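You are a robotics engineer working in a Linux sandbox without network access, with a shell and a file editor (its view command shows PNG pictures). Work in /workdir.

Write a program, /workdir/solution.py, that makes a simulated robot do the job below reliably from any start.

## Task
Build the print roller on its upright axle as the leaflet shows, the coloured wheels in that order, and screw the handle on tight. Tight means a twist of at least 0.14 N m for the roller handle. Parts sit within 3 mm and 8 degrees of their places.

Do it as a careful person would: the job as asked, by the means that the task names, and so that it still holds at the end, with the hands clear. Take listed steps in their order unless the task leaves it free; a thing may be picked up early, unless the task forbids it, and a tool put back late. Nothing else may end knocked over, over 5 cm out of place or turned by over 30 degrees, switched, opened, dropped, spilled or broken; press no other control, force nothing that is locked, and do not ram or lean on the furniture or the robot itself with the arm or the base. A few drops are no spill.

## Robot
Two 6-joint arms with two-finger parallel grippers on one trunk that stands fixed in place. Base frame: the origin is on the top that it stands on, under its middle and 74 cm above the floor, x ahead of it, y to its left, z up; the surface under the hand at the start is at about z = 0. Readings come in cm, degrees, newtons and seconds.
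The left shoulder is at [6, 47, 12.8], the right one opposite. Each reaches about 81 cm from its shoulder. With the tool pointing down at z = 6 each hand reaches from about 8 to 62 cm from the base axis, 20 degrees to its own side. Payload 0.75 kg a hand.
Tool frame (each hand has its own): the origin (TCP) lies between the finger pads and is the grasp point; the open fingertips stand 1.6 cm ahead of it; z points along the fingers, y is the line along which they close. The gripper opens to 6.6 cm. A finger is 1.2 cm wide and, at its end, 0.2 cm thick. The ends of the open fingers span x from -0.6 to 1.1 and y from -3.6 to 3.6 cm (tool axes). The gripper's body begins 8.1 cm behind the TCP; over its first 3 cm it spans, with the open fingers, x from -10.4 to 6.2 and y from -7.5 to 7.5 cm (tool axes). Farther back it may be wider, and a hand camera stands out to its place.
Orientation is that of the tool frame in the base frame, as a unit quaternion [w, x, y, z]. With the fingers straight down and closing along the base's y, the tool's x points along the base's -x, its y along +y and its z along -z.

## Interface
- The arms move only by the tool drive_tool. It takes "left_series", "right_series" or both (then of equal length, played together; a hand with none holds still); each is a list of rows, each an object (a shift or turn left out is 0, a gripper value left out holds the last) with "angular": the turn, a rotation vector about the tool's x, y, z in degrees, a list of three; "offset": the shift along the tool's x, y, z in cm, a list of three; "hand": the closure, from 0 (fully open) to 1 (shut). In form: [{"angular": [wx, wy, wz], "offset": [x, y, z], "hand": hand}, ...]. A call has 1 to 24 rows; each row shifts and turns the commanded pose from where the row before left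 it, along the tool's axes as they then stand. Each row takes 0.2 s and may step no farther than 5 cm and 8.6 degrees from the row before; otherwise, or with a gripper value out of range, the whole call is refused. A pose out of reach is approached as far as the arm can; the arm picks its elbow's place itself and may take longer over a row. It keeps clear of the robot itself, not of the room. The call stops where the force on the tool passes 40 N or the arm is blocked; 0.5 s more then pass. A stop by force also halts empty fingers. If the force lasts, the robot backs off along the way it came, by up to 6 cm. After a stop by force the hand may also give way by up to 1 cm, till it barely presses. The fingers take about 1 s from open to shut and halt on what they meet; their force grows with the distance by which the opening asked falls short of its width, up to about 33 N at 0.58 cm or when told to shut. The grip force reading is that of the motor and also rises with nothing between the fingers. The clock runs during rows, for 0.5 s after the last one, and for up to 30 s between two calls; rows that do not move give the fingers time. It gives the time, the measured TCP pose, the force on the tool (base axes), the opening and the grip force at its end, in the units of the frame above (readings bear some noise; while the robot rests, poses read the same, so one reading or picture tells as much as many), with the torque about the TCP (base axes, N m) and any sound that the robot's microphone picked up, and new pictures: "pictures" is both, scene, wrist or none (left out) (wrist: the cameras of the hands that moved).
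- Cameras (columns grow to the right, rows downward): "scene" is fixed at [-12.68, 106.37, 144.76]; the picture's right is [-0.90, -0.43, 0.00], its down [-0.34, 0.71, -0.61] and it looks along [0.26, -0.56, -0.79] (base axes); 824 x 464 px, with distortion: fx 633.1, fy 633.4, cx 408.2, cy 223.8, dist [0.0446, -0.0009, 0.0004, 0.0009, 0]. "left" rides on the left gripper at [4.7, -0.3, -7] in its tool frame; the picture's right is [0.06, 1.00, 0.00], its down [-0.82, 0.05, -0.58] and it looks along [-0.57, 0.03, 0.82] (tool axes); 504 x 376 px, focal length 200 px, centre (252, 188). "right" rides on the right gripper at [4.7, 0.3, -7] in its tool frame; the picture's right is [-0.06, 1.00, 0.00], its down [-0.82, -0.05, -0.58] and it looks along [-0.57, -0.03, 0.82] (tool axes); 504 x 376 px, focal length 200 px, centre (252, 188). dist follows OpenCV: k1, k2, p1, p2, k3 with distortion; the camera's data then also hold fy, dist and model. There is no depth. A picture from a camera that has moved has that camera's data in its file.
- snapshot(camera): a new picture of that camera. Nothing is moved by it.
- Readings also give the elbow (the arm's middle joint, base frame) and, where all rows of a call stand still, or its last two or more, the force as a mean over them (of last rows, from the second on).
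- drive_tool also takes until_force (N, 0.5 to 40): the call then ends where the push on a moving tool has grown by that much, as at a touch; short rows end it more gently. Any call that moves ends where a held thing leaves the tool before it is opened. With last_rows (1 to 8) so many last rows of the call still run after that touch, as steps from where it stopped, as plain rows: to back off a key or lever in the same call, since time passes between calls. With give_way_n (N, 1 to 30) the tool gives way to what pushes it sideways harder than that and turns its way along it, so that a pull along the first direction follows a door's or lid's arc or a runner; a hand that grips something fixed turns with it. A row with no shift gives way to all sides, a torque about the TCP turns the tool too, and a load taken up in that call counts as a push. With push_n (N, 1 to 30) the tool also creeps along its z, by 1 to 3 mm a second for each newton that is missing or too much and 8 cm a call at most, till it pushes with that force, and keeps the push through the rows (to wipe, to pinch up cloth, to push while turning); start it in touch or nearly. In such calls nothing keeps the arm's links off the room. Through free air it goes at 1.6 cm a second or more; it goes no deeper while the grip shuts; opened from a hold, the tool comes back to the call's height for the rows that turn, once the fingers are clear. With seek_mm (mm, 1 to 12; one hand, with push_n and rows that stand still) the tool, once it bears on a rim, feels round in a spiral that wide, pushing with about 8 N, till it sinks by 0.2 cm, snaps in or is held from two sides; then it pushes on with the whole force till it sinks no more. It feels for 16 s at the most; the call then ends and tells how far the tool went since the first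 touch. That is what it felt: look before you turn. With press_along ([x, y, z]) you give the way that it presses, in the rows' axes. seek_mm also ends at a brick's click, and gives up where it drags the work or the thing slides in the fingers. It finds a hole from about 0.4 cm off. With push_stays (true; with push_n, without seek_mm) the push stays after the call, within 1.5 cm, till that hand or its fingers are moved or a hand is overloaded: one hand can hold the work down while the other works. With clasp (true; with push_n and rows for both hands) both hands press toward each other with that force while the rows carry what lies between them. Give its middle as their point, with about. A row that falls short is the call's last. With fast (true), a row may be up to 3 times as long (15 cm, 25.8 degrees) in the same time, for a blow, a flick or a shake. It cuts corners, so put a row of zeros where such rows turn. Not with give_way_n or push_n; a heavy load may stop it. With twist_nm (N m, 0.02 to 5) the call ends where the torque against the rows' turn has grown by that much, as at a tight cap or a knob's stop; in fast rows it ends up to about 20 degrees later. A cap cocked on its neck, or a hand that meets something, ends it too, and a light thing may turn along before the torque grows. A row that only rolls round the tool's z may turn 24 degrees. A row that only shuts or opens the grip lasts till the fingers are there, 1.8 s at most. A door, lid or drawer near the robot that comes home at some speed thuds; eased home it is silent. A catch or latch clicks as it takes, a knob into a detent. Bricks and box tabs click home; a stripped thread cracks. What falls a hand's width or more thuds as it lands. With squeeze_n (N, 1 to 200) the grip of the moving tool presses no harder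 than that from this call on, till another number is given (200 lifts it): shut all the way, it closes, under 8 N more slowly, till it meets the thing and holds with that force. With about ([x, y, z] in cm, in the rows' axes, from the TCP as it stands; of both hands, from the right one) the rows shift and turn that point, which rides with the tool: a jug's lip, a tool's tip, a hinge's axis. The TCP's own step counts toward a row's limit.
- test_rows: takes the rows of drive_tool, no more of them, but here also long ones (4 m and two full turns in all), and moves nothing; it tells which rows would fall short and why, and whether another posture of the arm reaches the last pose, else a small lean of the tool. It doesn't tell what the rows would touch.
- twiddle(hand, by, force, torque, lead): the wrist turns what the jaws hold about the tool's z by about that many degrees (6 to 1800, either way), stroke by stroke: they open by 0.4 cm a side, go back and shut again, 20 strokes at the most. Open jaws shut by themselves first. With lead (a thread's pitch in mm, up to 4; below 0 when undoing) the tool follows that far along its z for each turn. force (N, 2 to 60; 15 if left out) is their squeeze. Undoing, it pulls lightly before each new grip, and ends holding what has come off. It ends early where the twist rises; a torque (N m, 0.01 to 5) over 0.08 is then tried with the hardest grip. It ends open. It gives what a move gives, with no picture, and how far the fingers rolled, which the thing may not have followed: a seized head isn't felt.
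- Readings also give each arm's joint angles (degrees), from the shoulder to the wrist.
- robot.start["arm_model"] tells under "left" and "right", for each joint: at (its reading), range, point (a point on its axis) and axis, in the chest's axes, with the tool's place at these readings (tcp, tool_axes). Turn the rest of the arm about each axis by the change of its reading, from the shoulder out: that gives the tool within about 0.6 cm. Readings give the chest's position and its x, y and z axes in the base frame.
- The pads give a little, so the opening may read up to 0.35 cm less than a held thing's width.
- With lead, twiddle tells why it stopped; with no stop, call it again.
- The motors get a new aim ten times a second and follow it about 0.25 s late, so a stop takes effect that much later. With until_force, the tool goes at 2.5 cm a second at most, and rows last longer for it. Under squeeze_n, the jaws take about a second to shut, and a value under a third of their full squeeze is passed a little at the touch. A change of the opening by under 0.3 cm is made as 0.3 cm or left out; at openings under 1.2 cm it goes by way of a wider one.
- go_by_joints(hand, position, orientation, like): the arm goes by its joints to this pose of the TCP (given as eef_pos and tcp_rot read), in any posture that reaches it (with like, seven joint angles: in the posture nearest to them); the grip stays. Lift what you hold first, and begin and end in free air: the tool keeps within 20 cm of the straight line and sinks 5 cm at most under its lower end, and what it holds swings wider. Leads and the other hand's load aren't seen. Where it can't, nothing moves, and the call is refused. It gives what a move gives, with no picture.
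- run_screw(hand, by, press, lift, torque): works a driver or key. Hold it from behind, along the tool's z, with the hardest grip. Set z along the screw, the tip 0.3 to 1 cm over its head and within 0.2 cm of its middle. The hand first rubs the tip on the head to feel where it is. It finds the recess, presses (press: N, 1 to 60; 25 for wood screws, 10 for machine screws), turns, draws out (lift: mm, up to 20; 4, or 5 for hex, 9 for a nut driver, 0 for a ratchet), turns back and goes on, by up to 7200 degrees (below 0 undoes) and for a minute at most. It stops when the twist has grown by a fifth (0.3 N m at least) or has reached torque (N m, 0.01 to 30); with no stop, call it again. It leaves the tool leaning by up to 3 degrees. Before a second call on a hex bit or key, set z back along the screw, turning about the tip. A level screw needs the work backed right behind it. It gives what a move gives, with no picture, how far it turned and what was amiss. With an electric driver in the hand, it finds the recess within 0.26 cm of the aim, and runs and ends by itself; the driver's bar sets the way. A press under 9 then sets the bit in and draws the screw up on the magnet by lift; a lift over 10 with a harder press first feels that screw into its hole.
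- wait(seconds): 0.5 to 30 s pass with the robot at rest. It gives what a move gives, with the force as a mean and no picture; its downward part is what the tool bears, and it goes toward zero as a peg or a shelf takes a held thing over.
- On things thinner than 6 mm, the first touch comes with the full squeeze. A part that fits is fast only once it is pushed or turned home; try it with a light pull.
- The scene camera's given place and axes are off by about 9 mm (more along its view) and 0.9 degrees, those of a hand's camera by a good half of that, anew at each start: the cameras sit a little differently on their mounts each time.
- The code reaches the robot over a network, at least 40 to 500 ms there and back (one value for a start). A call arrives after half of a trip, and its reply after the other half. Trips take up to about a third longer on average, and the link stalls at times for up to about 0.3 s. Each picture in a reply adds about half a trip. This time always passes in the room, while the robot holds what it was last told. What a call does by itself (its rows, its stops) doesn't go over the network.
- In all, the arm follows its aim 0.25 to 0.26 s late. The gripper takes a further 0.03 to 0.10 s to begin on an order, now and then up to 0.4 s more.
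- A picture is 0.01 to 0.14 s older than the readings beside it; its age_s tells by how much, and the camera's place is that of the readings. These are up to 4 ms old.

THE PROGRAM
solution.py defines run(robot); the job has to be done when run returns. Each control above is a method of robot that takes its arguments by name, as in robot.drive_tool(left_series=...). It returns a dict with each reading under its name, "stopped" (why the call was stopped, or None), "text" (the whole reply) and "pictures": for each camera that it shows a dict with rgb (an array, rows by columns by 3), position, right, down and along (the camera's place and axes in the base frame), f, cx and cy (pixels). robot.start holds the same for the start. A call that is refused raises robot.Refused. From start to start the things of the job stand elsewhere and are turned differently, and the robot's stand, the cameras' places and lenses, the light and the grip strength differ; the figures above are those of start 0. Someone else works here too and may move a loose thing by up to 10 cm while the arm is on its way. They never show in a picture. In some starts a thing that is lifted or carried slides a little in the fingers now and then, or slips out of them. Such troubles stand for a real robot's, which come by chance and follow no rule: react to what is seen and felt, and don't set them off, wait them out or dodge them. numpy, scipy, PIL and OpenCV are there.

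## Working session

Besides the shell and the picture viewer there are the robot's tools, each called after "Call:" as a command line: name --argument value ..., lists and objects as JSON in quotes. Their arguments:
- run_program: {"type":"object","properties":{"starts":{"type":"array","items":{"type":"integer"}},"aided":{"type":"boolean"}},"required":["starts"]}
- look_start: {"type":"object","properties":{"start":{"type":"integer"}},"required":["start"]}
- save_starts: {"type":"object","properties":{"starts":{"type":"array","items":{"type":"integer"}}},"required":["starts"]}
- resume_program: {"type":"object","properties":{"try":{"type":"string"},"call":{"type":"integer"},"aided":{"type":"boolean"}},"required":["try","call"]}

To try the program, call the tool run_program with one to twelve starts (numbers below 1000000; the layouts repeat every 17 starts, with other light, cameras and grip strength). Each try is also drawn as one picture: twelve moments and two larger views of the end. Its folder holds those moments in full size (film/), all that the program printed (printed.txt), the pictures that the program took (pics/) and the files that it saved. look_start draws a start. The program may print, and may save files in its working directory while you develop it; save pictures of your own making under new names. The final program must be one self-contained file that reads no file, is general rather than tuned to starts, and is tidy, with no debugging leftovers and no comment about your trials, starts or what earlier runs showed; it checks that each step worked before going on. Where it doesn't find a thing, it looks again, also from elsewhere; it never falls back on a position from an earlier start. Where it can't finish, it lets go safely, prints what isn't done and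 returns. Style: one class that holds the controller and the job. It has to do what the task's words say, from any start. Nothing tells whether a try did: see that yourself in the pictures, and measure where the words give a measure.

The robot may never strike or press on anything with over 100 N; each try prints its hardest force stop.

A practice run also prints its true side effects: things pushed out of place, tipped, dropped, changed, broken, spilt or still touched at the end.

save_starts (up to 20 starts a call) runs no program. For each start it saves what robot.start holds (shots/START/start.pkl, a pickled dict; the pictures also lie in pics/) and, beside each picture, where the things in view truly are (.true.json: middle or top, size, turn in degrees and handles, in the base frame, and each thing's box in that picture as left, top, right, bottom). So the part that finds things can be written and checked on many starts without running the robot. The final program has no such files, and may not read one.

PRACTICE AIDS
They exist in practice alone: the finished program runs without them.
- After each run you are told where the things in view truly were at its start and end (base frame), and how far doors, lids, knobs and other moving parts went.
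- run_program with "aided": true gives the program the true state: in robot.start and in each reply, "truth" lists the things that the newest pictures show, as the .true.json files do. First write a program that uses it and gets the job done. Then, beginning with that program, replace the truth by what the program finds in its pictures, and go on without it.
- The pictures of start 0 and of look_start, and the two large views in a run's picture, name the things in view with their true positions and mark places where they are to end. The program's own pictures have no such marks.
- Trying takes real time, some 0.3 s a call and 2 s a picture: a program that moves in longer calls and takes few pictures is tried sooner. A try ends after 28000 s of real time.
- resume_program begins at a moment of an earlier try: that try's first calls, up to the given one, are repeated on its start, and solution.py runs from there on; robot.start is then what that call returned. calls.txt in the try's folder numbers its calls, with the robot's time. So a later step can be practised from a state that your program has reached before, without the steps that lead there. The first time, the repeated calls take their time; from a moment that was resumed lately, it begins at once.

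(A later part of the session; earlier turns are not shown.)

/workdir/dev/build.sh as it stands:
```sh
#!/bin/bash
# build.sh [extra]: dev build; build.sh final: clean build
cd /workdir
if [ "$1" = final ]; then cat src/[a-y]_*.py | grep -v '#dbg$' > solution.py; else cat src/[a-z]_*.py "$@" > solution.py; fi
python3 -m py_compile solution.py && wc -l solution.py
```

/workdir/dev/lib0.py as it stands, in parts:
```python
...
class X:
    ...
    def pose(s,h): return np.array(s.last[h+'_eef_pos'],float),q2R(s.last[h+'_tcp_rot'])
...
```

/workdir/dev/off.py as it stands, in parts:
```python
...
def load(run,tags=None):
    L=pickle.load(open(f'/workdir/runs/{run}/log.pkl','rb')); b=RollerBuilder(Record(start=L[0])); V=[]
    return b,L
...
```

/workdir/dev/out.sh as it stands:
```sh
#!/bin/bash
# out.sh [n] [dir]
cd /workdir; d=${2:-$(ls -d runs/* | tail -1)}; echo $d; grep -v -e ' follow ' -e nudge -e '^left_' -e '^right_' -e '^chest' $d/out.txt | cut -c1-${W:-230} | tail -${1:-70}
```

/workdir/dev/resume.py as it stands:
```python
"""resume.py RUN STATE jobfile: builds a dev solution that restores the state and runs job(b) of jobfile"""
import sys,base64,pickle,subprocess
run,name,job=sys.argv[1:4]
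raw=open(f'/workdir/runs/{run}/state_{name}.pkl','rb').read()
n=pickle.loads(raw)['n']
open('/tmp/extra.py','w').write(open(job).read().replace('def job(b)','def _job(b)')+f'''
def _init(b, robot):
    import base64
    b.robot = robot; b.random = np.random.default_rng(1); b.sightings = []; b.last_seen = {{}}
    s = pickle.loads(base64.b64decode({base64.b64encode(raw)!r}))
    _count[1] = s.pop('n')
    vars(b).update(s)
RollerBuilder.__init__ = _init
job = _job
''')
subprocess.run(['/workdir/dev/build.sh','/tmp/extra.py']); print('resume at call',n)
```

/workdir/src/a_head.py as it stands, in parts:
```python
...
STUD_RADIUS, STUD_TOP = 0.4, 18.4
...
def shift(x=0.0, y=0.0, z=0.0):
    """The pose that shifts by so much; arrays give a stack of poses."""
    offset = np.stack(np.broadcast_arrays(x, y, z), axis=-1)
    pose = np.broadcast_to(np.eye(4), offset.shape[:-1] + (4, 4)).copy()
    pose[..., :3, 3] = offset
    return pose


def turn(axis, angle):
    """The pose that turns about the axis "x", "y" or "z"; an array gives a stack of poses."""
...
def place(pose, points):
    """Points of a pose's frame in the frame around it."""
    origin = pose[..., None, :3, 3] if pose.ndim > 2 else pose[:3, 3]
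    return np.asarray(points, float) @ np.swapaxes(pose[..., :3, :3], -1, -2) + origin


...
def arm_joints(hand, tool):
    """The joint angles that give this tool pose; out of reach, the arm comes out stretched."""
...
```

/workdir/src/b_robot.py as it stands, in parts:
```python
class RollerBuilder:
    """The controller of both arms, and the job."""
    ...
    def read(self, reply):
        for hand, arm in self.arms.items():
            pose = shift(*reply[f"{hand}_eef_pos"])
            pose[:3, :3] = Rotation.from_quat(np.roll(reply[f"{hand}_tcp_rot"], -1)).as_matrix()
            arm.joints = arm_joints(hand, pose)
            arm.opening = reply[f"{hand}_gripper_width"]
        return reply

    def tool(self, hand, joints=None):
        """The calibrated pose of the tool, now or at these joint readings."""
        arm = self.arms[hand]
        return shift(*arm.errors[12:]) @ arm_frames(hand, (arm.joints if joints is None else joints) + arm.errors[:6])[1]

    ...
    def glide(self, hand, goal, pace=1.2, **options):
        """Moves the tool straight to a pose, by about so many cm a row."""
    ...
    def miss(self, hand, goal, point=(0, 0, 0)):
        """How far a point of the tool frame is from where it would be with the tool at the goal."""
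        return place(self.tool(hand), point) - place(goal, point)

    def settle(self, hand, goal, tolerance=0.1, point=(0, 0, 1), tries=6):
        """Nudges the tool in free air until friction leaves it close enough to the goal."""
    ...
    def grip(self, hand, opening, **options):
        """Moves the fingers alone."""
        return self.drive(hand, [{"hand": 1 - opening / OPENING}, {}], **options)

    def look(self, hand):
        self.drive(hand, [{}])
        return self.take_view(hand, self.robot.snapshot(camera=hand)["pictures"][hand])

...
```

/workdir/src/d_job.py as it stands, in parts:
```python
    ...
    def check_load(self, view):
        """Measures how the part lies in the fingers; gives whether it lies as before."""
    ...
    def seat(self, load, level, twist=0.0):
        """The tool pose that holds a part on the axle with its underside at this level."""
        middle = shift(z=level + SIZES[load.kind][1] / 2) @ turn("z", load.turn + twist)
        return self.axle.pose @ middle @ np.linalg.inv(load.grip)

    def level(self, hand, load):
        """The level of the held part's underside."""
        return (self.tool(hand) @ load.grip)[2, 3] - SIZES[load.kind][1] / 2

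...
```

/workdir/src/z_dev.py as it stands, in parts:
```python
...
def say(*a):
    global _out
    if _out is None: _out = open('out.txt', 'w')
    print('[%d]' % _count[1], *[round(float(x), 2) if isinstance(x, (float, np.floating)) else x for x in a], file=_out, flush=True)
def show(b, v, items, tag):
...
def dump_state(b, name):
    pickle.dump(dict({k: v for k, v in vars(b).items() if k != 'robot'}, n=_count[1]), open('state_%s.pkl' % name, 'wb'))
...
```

View /tmp/a.png

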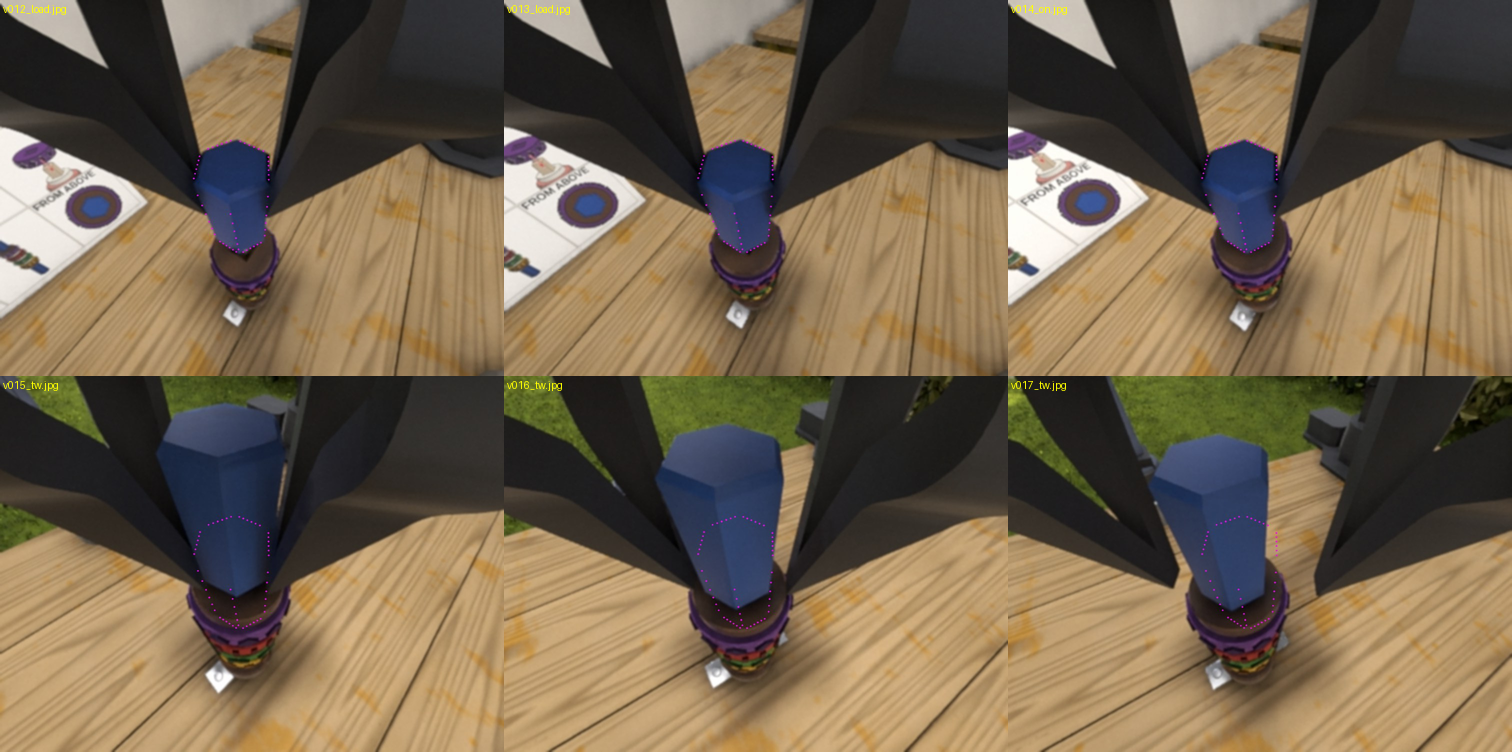

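```bash
cd /workdir; cat > /tmp/job2.py <<'E'
RollerBuilder.calibrate = lambda *a: None
def job(b):
    hand = 'left'; arm = b.arms[hand]; load = arm.load
    def tell(tag, r):
        say(tag, 't', r['time_s'], 'twist', arm.joints[5], 'lag', arm_joints(hand, arm.aim)[5] - arm.joints[5], 'T', r[hand + '_wrist_torque'], 'F', r[hand + '_force'], 'w', arm.opening, 'tcp', b.tool(hand)[:3, 3] - b.axle.pose[:3, 3], r['stopped'], [k for k in r if 'sound' in k or 'heard' in k])
    def roll(angle, step=12, **k):
        n = int(np.ceil(abs(angle) / step))
        r = b.read(b.robot.drive_tool(**{hand + '_series': [{'angular': [0, 0, angle / n]}] * n + [{}]}, **k))
        arm.aim = arm.aim @ turn('z', angle)
        return r
    for lv in (17.5, 17.2):
        b.glide(hand, b.seat(load, lv), 0.25, free=False); say('level', lv, b.level(hand, load))
    for i in range(45):
        if arm.joints[5] > 100:
            tell('open', b.grip(hand, 4.4)); tell('back', roll(-240, 20)); tell('shut', b.grip(hand, 0))
        r = roll(60, twist_nm=0.1); tell('roll', r)
        if r['stopped'] or 'twist' in r['text'] or abs(arm_joints(hand, arm.aim)[5] - arm.joints[5]) > 3:
            say(r['text'][-400:]); break
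    dump_state(b, 'snug')
    show(b, b.look(hand), [('handle', b.tool(hand) @ load.grip)], 'snug')
E
python3 dev/resume.py 010_start0 on /tmp/job2.py
```

```text
1292 solution.py
resume at call 327
```

Call:
resume_program --try "010_start0" --call 327

```text
start 0: the program ran to its end; ended at 730 s after 46 calls; force stops 0; side effects: roller handle is still touched; picture: runs/011_start0/film.png
truly, at the start (base frame, cm): dot print wheel middle [44.9, 6.3, 0.8], turned 152.0 degrees; spacer middle [41.6, 25.5, 0.5], turned -69.0 degrees; leaf print wheel middle [29.6, 38.0, 0.8], turned -53.0 degrees; spacer middle [26.3, 17.6, 0.5], turned 174.0 degrees; bar print wheel middle [23.6, -2.3, 0.8], turned -66.0 degrees; spacer middle [26.6, 25.5, 0.5], turned -61.0 degrees; diamond print wheel middle [43.8, 16.3, 0.8], turned -66.0 degrees; end disc middle [17.7, -16.6, 0.5], turned 27.0 degrees; roller handle middle [36.9, -9.1, 1.3], turned -56.0 degrees; roller axle middle [31.0, 3.0, 9.6], turned -90.0 degrees; leaflet middle [66.2, 20.8, 13.3], turned -97.0 degrees
truly, at the end (base frame, cm): dot print wheel middle [31.0, 3.0, 7.9], turned 90.0 degrees; leaf print wheel middle [31.0, 3.0, 10.4], turned 0.0 degrees; bar print wheel middle [31.0, 3.0, 12.9], turned -90.0 degrees; diamond print wheel middle [31.0, 3.0, 15.4], turned -90.0 degrees; end disc middle [31.0, 3.0, 16.6], turned -91.0 degrees; roller handle middle [31.0, 3.0, 20.0], turned -144.0 degrees; leaflet middle [66.2, 20.8, 13.3], turned -97.0 degrees
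```

```bash
cd /workdir; W=420 dev/out.sh 100
```

```text
runs/011_start0
[328] level 17.5 17.64
[329] level 17.2 17.6
[330] roll t 648.1 twist 61.06 lag 0.17 T [0.19, 0.34, 0.01] F [1.9, -4.9, 16.0] w 2.48 tcp [-0.2   0.01 22.3 ] None []
[331] roll t 650.0 twist 120.86 lag 0.38 T [-0.01, 0.16, 0.04] F [1.2, -1.3, 11.4] w 2.48 tcp [-0.1   0.06 22.26] None []
[332] open t 651.3 twist 121.36 lag -0.12 T [-0.11, -0.03, 0.01] F [-2.5, 6.1, -2.8] w 4.39 tcp [-0.12  0.15 21.61] None []
[333] back t 654.6 twist -118.55 lag -0.21 T [-0.07, -0.06, 0.0] F [-4.7, 5.9, -3.2] w 4.39 tcp [-0.08  0.17 21.56] None []
[334] shut t 656.1 twist -118.56 lag -0.21 T [0.11, 0.08, -0.02] F [-1.2, 1.6, 2.1] w 2.48 tcp [-0.07  0.15 21.56] None []
[335] roll t 658.4 twist -58.85 lag 0.09 T [-0.33, -0.11, 0.04] F [-3.2, 4.6, 0.1] w 2.48 tcp [-0.09  0.09 21.53] None []
[336] roll t 660.3 twist 0.9 lag 0.33 T [0.07, 0.25, 0.01] F [2.3, -4.3, 8.0] w 2.48 tcp [-0.11  0.02 21.51] None []
[337] roll t 662.3 twist 60.91 lag 0.33 T [0.04, 0.33, 0.03] F [2.0, -4.2, 9.4] w 2.48 tcp [-0.15  0.01 21.48] None []
[338] roll t 664.2 twist 121.05 lag 0.19 T [0.04, 0.16, 0.03] F [2.1, -4.8, 7.0] w 2.48 tcp [-0.15  0.01 21.46] None []
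[339] open t 665.7 twist 121.07 lag 0.16 T [-0.07, -0.04, 0.02] F [-2.1, 4.8, -1.8] w 4.39 tcp [-0.2   0.13 21.46] None []
[340] back t 669.0 twist -118.58 lag -0.18 T [-0.09, -0.02, -0.03] F [-2.5, 4.3, -1.5] w 4.39 tcp [-0.08  0.17 21.36] None []
[341] shut t 670.5 twist -118.59 lag -0.18 T [0.0, 0.0, 0.03] F [-1.4, 2.8, 0.9] w 2.48 tcp [-0.08  0.17 21.35] None []
[342] roll t 672.4 twist -59.15 lag 0.39 T [0.1, 0.0, 0.08] F [2.2, -4.7, 7.1] w 2.48 tcp [ 0.    0.06 21.34] None []
[343] roll t 674.3 twist 1.19 lag 0.05 T [-0.17, 0.07, 0.01] F [-0.4, -0.6, 1.4] w 2.48 tcp [-0.07  0.05 21.33] None []
[344] roll t 676.2 twist 61.13 lag 0.11 T [-0.2, 0.07, 0.0] F [-1.3, 0.3, 0.6] w 2.48 tcp [-0.09  0.02 21.3 ] None []
[345] roll t 678.0 twist 120.98 lag 0.26 T [0.07, 0.2, 0.0] F [1.8, -5.5, 10.7] w 2.48 tcp [-0.11  0.02 21.28] None []
[346] open t 679.4 twist 121.27 lag -0.04 T [-0.03, -0.01, 0.01] F [0.9, -0.3, 0.3] w 4.39 tcp [-0.05  0.11 21.2 ] None []
[347] back t 682.7 twist -118.36 lag -0.4 T [-0.1, -0.02, -0.02] F [-3.0, 6.1, -3.7] w 4.39 tcp [-0.08  0.19 21.46] None []
[348] shut t 684.2 twist -118.62 lag -0.14 T [0.06, 0.04, 0.04] F [-1.8, 4.5, 0.1] w 2.48 tcp [-0.07  0.18 21.47] None []
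[349] roll t 686.0 twist -58.77 lag 0.01 T [-0.08, 0.11, 0.07] F [0.5, 0.6, 0.3] w 2.48 tcp [-0.01  0.08 21.46] None []
[350] roll t 687.9 twist 1.08 lag 0.16 T [-0.09, 0.06, 0.02] F [-0.9, 0.9, 0.1] w 2.48 tcp [-0.13  0.05 21.44] None []
[351] roll t 689.8 twist 60.81 lag 0.43 T [0.01, 0.2, 0.01] F [1.1, -2.9, 7.4] w 2.48 tcp [-0.15  0.01 21.4 ] None []
[352] roll t 691.7 twist 120.84 lag 0.4 T [-0.01, 0.13, 0.05] F [1.4, -3.4, 8.1] w 2.48 tcp [-0.13 -0.   21.39] None []
[353] open t 693.0 twist 121.22 lag 0.01 T [-0.04, -0.04, 0.01] F [-0.8, 1.7, -1.0] w 4.39 tcp [-0.05  0.06 21.17] None []
[354] back t 696.3 twist -118.4 lag -0.36 T [0.04, -0.03, -0.02] F [-0.5, 0.0, 1.0] w 4.39 tcp [-0.05  0.1  21.36] None []
[355] shut t 697.8 twist -118.41 lag -0.35 T [0.01, -0.04, 0.04] F [-1.5, 1.4, 0.0] w 2.48 tcp [-0.05  0.09 21.35] None []
[356] roll t 699.6 twist -58.88 lag 0.12 T [-0.18, 0.11, 0.03] F [1.1, -2.0, 3.5] w 2.48 tcp [-0.04  0.01 21.32] None []
[357] roll t 701.5 twist 1.05 lag 0.19 T [-0.32, 0.01, 0.05] F [-1.2, 1.3, 0.0] w 2.48 tcp [-0.1   0.02 21.28] None []
[358] roll t 703.5 twist 61.03 lag 0.2 T [-0.15, 0.03, 0.01] F [-1.4, 0.6, 0.0] w 2.48 tcp [-0.14  0.09 21.27] None []
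[359] roll t 705.3 twist 120.87 lag 0.37 T [-0.31, 0.01, 0.0] F [-0.8, 2.1, 0.1] w 2.48 tcp [-0.08 -0.01 21.25] None []
[360] open t 706.6 twist 121.25 lag -0.01 T [0.0, -0.02, 0.0] F [-0.6, -0.5, -0.4] w 4.39 tcp [-0.06  0.02 21.24] None []
[361] back t 709.9 twist -118.6 lag -0.16 T [-0.03, -0.03, 0.01] F [1.2, 0.9, -0.4] w 4.39 tcp [-0.08  0.12 20.95] None []
[362] shut t 711.2 twist -118.65 lag -0.11 T [-0.02, 0.02, 0.01] F [-2.2, 2.3, -0.4] w 2.48 tcp [-0.06  0.13 20.96] None []
[363] roll t 713.1 twist -59.03 lag 0.26 T [-0.29, -0.11, 0.06] F [-2.8, 5.5, -5.9] w 2.48 tcp [-0.02  0.07 21.19] None []
[364] roll t 715.0 twist 0.94 lag 0.29 T [-0.18, 0.03, 0.05] F [-0.7, 1.8, -2.5] w 2.48 tcp [-0.07  0.05 21.09] None []
[365] roll t 716.9 twist 61.2 lag 0.04 T [-0.02, 0.01, 0.0] F [-0.5, 0.7, -1.7] w 2.48 tcp [-0.03  0.05 21.1 ] None []
[366] roll t 718.7 twist 120.7 lag 0.54 T [0.05, 0.08, 0.04] F [2.2, -4.0, 1.9] w 2.48 tcp [-0.03  0.02 21.07] None []
[367] open t 720.3 twist 121.06 lag 0.18 T [0.08, 0.0, 0.02] F [1.2, -3.7, 2.6] w 4.39 tcp [-0.01  0.01 20.98] None []
[368] back t 723.5 twist -118.24 lag -0.53 T [-0.04, 0.0, -0.03] F [0.4, 0.1, 0.1] w 4.39 tcp [ 0.    0.03 21.12] None []
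[369] shut t 725.0 twist -118.61 lag -0.15 T [-0.02, -0.01, -0.02] F [2.2, -2.2, 1.8] w 2.5 tcp [ 0.06  0.01 20.94] None []
[370] roll t 726.9 twist -58.79 lag 0.03 T [-0.16, -0.15, 0.07] F [-0.6, 1.4, -0.6] w 2.48 tcp [ 0.02  0.03 20.95] None []
[371] roll t 728.9 twist -5.81 lag 7.05 T [-0.02, 0.03, -0.01] F [0.8, -0.9, -0.3] w 2.48 tcp [-0.05  0.03 20.98] stopped in row 6 (left hand): the torque grew by the amount asked; the commanded pose is now the measured one []
[371] oint angles: [9.2, -35.7, 0.0, 115.9, -0.9, 88.7, 7.5]
left joints allow a turn about the tool's z of: [180.0, -170.0]
stops so far: 1, the hardest at 44 N
stopped in row 6 (left hand): the torque grew by the amount asked; the commanded pose is now the measured one
[373] cpu 0.96
```

```bash
cd /workdir; cat > /tmp/job2.py <<'E'
RollerBuilder.calibrate = lambda *a: None
def job(b):
    hand = 'left'; arm = b.arms[hand]; load = arm.load
    start = arm.joints[5]; total = 0
    for i, angle in enumerate([1] * 6 + [2] * 8 + [-2] * 4 + [0] + [3] * 22):
        r = b.read(b.robot.drive_tool(**{hand + '_series': [{'angular': [0, 0, angle]}, {}, {}, {}]})); total += angle
        say('cmd', total, 'turned', arm.joints[5] - start, 'lag', total - arm.joints[5] + start, 'T', r[hand + '_wrist_torque'], 'F', r[hand + '_mean force'], 'w', arm.opening, r[hand + '_grip_force'], 'tcp', b.tool(hand)[:3, 3] - b.axle.pose[:3, 3], r['stopped'], [l for l in r['text'].split('\n') if not l.startswith(('left', 'right', 'time', 'chest', 'stops'))])
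        if i in (13, 25, 40): show(b, b.look(hand), [], 'snug')
E
python3 dev/resume.py 011_start0 snug /tmp/job2.py
```

```text
1280 solution.py
resume at call 371
```

Call:
resume_program --try "011_start0" --call 371

```text
start 0: the program ran to its end; ended at 794 s after 47 calls; force stops 0; side effects: roller handle is still touched; picture: runs/012_start0/film.png
truly, at the start (base frame, cm): dot print wheel middle [44.9, 6.3, 0.8], turned 152.0 degrees; spacer middle [41.6, 25.5, 0.5], turned -69.0 degrees; leaf print wheel middle [29.6, 38.0, 0.8], turned -53.0 degrees; spacer middle [26.3, 17.6, 0.5], turned 174.0 degrees; bar print wheel middle [23.6, -2.3, 0.8], turned -66.0 degrees; spacer middle [26.6, 25.5, 0.5], turned -61.0 degrees; diamond print wheel middle [43.8, 16.3, 0.8], turned -66.0 degrees; end disc middle [17.7, -16.6, 0.5], turned 27.0 degrees; roller handle middle [36.9, -9.1, 1.3], turned -56.0 degrees; roller axle middle [31.0, 3.0, 9.6], turned -90.0 degrees; leaflet middle [66.2, 20.8, 13.3], turned -97.0 degrees
truly, at the end (base frame, cm): dot print wheel middle [31.0, 2.7, 8.0], turned 93.0 degrees; leaf print wheel middle [30.9, 2.6, 10.4], turned 3.0 degrees; bar print wheel middle [30.9, 2.5, 12.9], turned -87.0 degrees; diamond print wheel middle [30.9, 2.3, 15.4], turned -87.0 degrees; end disc middle [30.9, 2.3, 16.6], turned -87.0 degrees; roller handle middle [30.8, 2.1, 20.0], turned -149.0 degrees; leaflet middle [66.2, 20.8, 13.3], turned -97.0 degrees
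```

```bash
cd /workdir; W=420 dev/out.sh 100
```

```text
runs/012_start0
[372] cmd 1 turned 0.77 lag 0.23 T [0.05, 0.0, 0.03] F [1.32, -2.94, 0.22] w 2.48 33.3 tcp [-0.06  0.05 20.96] None []
[373] cmd 2 turned 1.71 lag 0.29 T [-0.03, -0.04, 0.04] F [0.15, -0.36, 0.07] w 2.48 32.5 tcp [-0.07  0.05 20.94] None []
[374] cmd 3 turned 2.64 lag 0.36 T [-0.07, -0.07, 0.0] F [0.26, -0.57, -0.23] w 2.48 33.1 tcp [-0.07  0.06 20.94] None []
[375] cmd 4 turned 3.57 lag 0.43 T [-0.03, -0.05, 0.06] F [0.38, -0.62, 0.08] w 2.48 32.7 tcp [-0.06  0.06 20.94] None []
[376] cmd 5 turned 4.64 lag 0.36 T [0.1, 0.04, 0.05] F [1.95, -3.15, 2.89] w 2.48 33.4 tcp [-0.04  0.06 20.94] None []
[377] cmd 6 turned 5.06 lag 0.94 T [0.13, 0.04, 0.15] F [1.7, -3.31, 3.95] w 2.48 32.0 tcp [-0.03  0.06 20.94] None []
[378] cmd 8 turned 6.79 lag 1.21 T [0.01, 0.15, 0.23] F [1.17, -2.84, 2.01] w 2.48 33.3 tcp [-0.03  0.06 20.94] None []
[379] cmd 10 turned 8.51 lag 1.49 T [-0.01, 0.15, 0.26] F [1.28, -3.1, 2.27] w 2.48 33.0 tcp [-0.04  0.05 20.94] None []
[380] cmd 12 turned 10.69 lag 1.31 T [-0.01, 0.12, 0.24] F [1.24, -2.72, 1.27] w 2.48 33.6 tcp [-0.04  0.05 20.94] None []
[381] cmd 14 turned 11.92 lag 2.08 T [-0.08, 0.17, 0.38] F [0.86, -3.03, 1.8] w 2.48 32.7 tcp [-0.04  0.05 20.94] None []
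[382] cmd 16 turned 13.75 lag 2.25 T [0.04, 0.13, 0.5] F [1.65, -4.14, 6.7] w 2.48 33.2 tcp [-0.01  0.03 20.9 ] None []
[383] cmd 18 turned 15.48 lag 2.52 T [-0.24, 0.02, 0.56] F [-2.69, 3.92, -2.19] w 2.52 33.1 tcp [-0.05  0.09 20.93] None []
[384] cmd 20 turned 17.31 lag 2.69 T [-0.02, 0.14, 0.65] F [-0.48, -0.65, 1.08] w 2.53 32.8 tcp [-0.03  0.06 20.94] None []
[385] cmd 22 turned 19.18 lag 2.82 T [-0.02, 0.11, 0.63] F [1.1, -4.1, 8.08] w 2.57 32.7 tcp [-0.03  0.06 20.92] None []
[388] cmd 20 turned 18.86 lag 1.14 T [-0.13, -0.14, 0.5] F [-2.89, 4.19, -0.29] w 2.57 33.0 tcp [-0.04  0.09 20.92] None []
[389] cmd 18 turned 17.56 lag 0.44 T [-0.16, -0.1, 0.17] F [-2.82, 4.95, -1.59] w 2.57 32.6 tcp [-0.05  0.1  20.94] None []
[390] cmd 16 turned 15.94 lag 0.06 T [-0.05, 0.03, 0.06] F [-2.4, 3.6, 0.26] w 2.53 33.2 tcp [-0.05  0.1  20.94] None []
[391] cmd 14 turned 13.96 lag 0.04 T [-0.01, 0.03, 0.05] F [-1.98, 3.21, -0.18] w 2.52 33.4 tcp [-0.06  0.09 20.94] None []
[392] cmd 14 turned 13.96 lag 0.04 T [-0.04, 0.07, 0.06] F [-1.49, 2.64, 0.12] w 2.52 33.1 tcp [-0.06  0.09 20.94] None []
[393] cmd 17 turned 15.18 lag 1.82 T [-0.01, 0.27, 0.43] F [-0.55, 0.39, -0.06] w 2.52 33.5 tcp [-0.06  0.08 20.94] None []
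[394] cmd 20 turned 17.33 lag 2.67 T [-0.03, 0.17, 0.64] F [-1.47, 0.21, 0.01] w 2.53 33.0 tcp [-0.04  0.09 20.94] None []
[395] cmd 23 turned 20.53 lag 2.47 T [-0.05, 0.05, 0.64] F [-1.43, 0.98, 1.29] w 2.58 33.2 tcp [-0.03  0.1  20.93] None []
[396] cmd 26 turned 23.71 lag 2.29 T [-0.11, 0.06, 0.62] F [-3.08, 4.3, -0.23] w 2.62 33.0 tcp [-0.02  0.15 20.94] None []
[397] cmd 29 turned 26.33 lag 2.67 T [-0.17, 0.13, 0.58] F [-1.6, 2.68, 0.17] w 2.65 33.1 tcp [-0.01  0.18 20.92] None []
[398] cmd 32 turned 29.6 lag 2.4 T [-0.16, 0.13, 0.55] F [-2.69, 4.46, -0.11] w 2.69 33.0 tcp [-0.05  0.23 20.92] None []
[399] cmd 35 turned 32.43 lag 2.57 T [0.1, 0.3, 0.53] F [-0.42, 0.45, 4.88] w 2.7 33.1 tcp [-0.02  0.25 20.92] None []
[402] cmd 38 turned 36.95 lag 1.05 T [0.01, 0.12, 0.22] F [-3.5, 8.37, -0.63] w 2.65 33.1 tcp [ 0.01  0.3  20.92] None []
[403] cmd 41 turned 40.7 lag 0.3 T [0.13, 0.08, -0.02] F [1.98, -2.0, 5.46] w 2.48 32.6 tcp [ 0.16  0.17 20.93] None []
[404] cmd 44 turned 43.39 lag 0.61 T [0.01, -0.01, 0.02] F [0.28, 1.19, 1.85] w 2.45 33.2 tcp [ 0.15  0.17 20.94] None []
[405] cmd 47 turned 46.41 lag 0.59 T [0.0, 0.01, 0.09] F [-0.03, 1.51, 1.38] w 2.4 32.4 tcp [ 0.16  0.17 20.95] None []
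[406] cmd 50 turned 48.94 lag 1.06 T [0.01, 0.09, 0.21] F [-0.02, 2.17, 1.78] w 2.36 32.7 tcp [ 0.15  0.17 20.95] None []
[407] cmd 53 turned 51.81 lag 1.19 T [-0.12, 0.14, 0.2] F [-0.4, 2.99, 1.08] w 2.33 33.4 tcp [ 0.18  0.2  20.96] None []
[408] cmd 56 turned 54.53 lag 1.47 T [-0.03, 0.33, 0.27] F [0.19, 2.08, 3.16] w 2.31 33.2 tcp [ 0.2   0.25 20.95] None []
[409] cmd 59 turned 57.53 lag 1.47 T [-0.02, 0.25, 0.32] F [0.19, 3.02, 2.42] w 2.3 33.1 tcp [ 0.24  0.29 20.95] None []
[410] cmd 62 turned 60.45 lag 1.55 T [-0.05, 0.24, 0.24] F [1.19, 1.51, 2.98] w 2.28 32.7 tcp [ 0.3   0.32 20.96] None []
[411] cmd 65 turned 63.84 lag 1.16 T [-0.06, 0.05, 0.3] F [-1.36, 7.34, 0.02] w 2.23 32.8 tcp [ 0.3   0.4  20.97] None []
[412] cmd 68 turned 67.05 lag 0.95 T [-0.02, -0.04, 0.18] F [-2.16, 10.52, -1.74] w 2.14 32.8 tcp [ 0.35  0.46 20.99] None []
[413] cmd 71 turned 70.49 lag 0.51 T [-0.19, -0.04, 0.03] F [1.68, 3.63, 0.94] w 2.09 32.6 tcp [ 0.52  0.4  20.98] None []
[414] cmd 74 turned 73.72 lag 0.28 T [-0.11, -0.1, -0.03] F [0.89, 5.87, 0.17] w 2.02 33.1 tcp [ 0.59  0.43 20.99] None []
[415] cmd 77 turned 76.68 lag 0.32 T [-0.21, -0.22, -0.01] F [0.81, 6.94, 0.05] w 1.96 33.4 tcp [ 0.63  0.44 20.99] None []
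[416] cmd 80 turned 80.0 lag -0.0 T [-0.15, 0.0, -0.08] F [3.58, 8.5, 2.97] w 0.0 17.8 tcp [ 1.47  1.07 21.02] stopped in row 4 (left hand): the held thing left the tool; the commanded pose is now the measured one ['stopped in row 4 (left hand): the held thing left the tool; the commanded pose is now the measured one']
[418] cpu 1.2
```

```bash
cd /workdir; cat > /tmp/job2.py <<'E'
RollerBuilder.calibrate = lambda *a: None
def job(b):
    hand = 'left'; arm = b.arms[hand]; load = arm.load
    tip = place(load.grip, (0, 0, -2.75))
    for off in [(0.15,0),(0.3,0),(0.45,0),(-0.15,0),(-0.3,0),(-0.45,0),(0,0.15),(0,0.3),(0,0.45),(0,-0.15),(0,-0.3),(0,-0.45)]:
        g = shift(*off) @ b.seat(load, STUD_TOP + 0.4)
        b.glide(hand, g, 0.3, free=False); b.settle(hand, g, 0.07, tip); m = b.miss(hand, b.seat(load, STUD_TOP + 0.4), tip)
        b.glide(hand, shift(*off) @ b.seat(load, 17.4), 0.25, free=False)
        say(off, 'start', m, 'level', b.level(hand, load), b.miss(hand, b.seat(load, 17.4), tip))
        b.glide(hand, shift(*off) @ b.seat(load, STUD_TOP + 0.6), 0.3, free=False)
    b.check_load(b.look(hand))
E
python3 dev/resume.py 010_start0 over /tmp/job2.py
```

```text
1283 solution.py
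resume at call 324
```

Call:
resume_program --try "010_start0" --call 324

```text
start 0: the program ran to its end; ended at 757 s after 88 calls; force stops 0; side effects: roller handle is still touched; picture: runs/013_start0/film.png
truly, at the start (base frame, cm): dot print wheel middle [44.9, 6.3, 0.8], turned 152.0 degrees; spacer middle [41.6, 25.5, 0.5], turned -69.0 degrees; leaf print wheel middle [29.6, 38.0, 0.8], turned -53.0 degrees; spacer middle [26.3, 17.6, 0.5], turned 174.0 degrees; bar print wheel middle [23.6, -2.3, 0.8], turned -66.0 degrees; spacer middle [26.6, 25.5, 0.5], turned -61.0 degrees; diamond print wheel middle [43.8, 16.3, 0.8], turned -66.0 degrees; end disc middle [17.7, -16.6, 0.5], turned 27.0 degrees; roller handle middle [36.9, -9.1, 1.3], turned -56.0 degrees; roller axle middle [31.0, 3.0, 9.6], turned -90.0 degrees; leaflet middle [66.2, 20.8, 13.3], turned -97.0 degrees
truly, at the end (base frame, cm): dot print wheel middle [30.9, 2.9, 9.2], turned 90.0 degrees; leaf print wheel middle [30.9, 2.8, 11.6], turned 0.0 degrees; bar print wheel middle [30.9, 2.8, 14.1], turned -91.0 degrees; diamond print wheel middle [30.9, 2.8, 16.6], turned -91.0 degrees; end disc middle [30.9, 2.7, 17.9], turned -92.0 degrees; roller handle middle [30.9, 2.6, 21.7], turned -152.0 degrees; leaflet middle [66.2, 20.8, 13.3], turned -97.0 degrees
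```

```bash
cd /workdir; W=420 dev/out.sh 100
```

```text
runs/013_start0
[327] (0.15, 0) start [0.11 0.01 0.02] level 17.61 [-0.08  0.09  0.21]
[336] (0.3, 0) start [ 0.24 -0.02 -0.22] level 17.63 [0.18 0.04 0.23]
[345] (0.45, 0) start [ 0.31  0.24 -0.21] level 18.28 [0.34 0.11 0.88]
[352] (-0.15, 0) start [-0.21  0.04  0.01] level 18.28 [-0.25  0.05  0.88]
[361] (-0.3, 0) start [-0.44  0.03  0.15] level 18.29 [-0.41  0.1   0.89]
[364] (-0.45, 0) start [-0.41  0.03  0.02] level 18.27 [-0.43  0.11  0.87]
[373] (0, 0.15) start [-0.33  0.59 -0.1 ] level 18.3 [-0.14  0.31  0.9 ]
[376] (0, 0.3) start [ 0.02  0.33 -0.01] level 18.3 [-0.02  0.34  0.9 ]
[382] (0, 0.45) start [-0.05  0.48 -0.02] level 18.29 [-0.09  0.49  0.9 ]
[391] (0, -0.15) start [-0.08 -0.07  0.07] level 18.28 [-0.06 -0.11  0.88]
[400] (0, -0.3) start [ 0.03 -0.22 -0.02] level 17.63 [-0.02 -0.18  0.23]
[409] (0, -0.45) start [ 0.03 -0.51 -0.07] level 17.66 [-0.02 -0.43  0.26]
[412] load 0.58 0.95 0.72 change [ 0.15 -0.81  0.19  0.04  0.01  0.  ] wide 0.0 [-0.04 -2.31 -0.57 -0.02 -0.   -0.08]
[412] cpu 1.7
```

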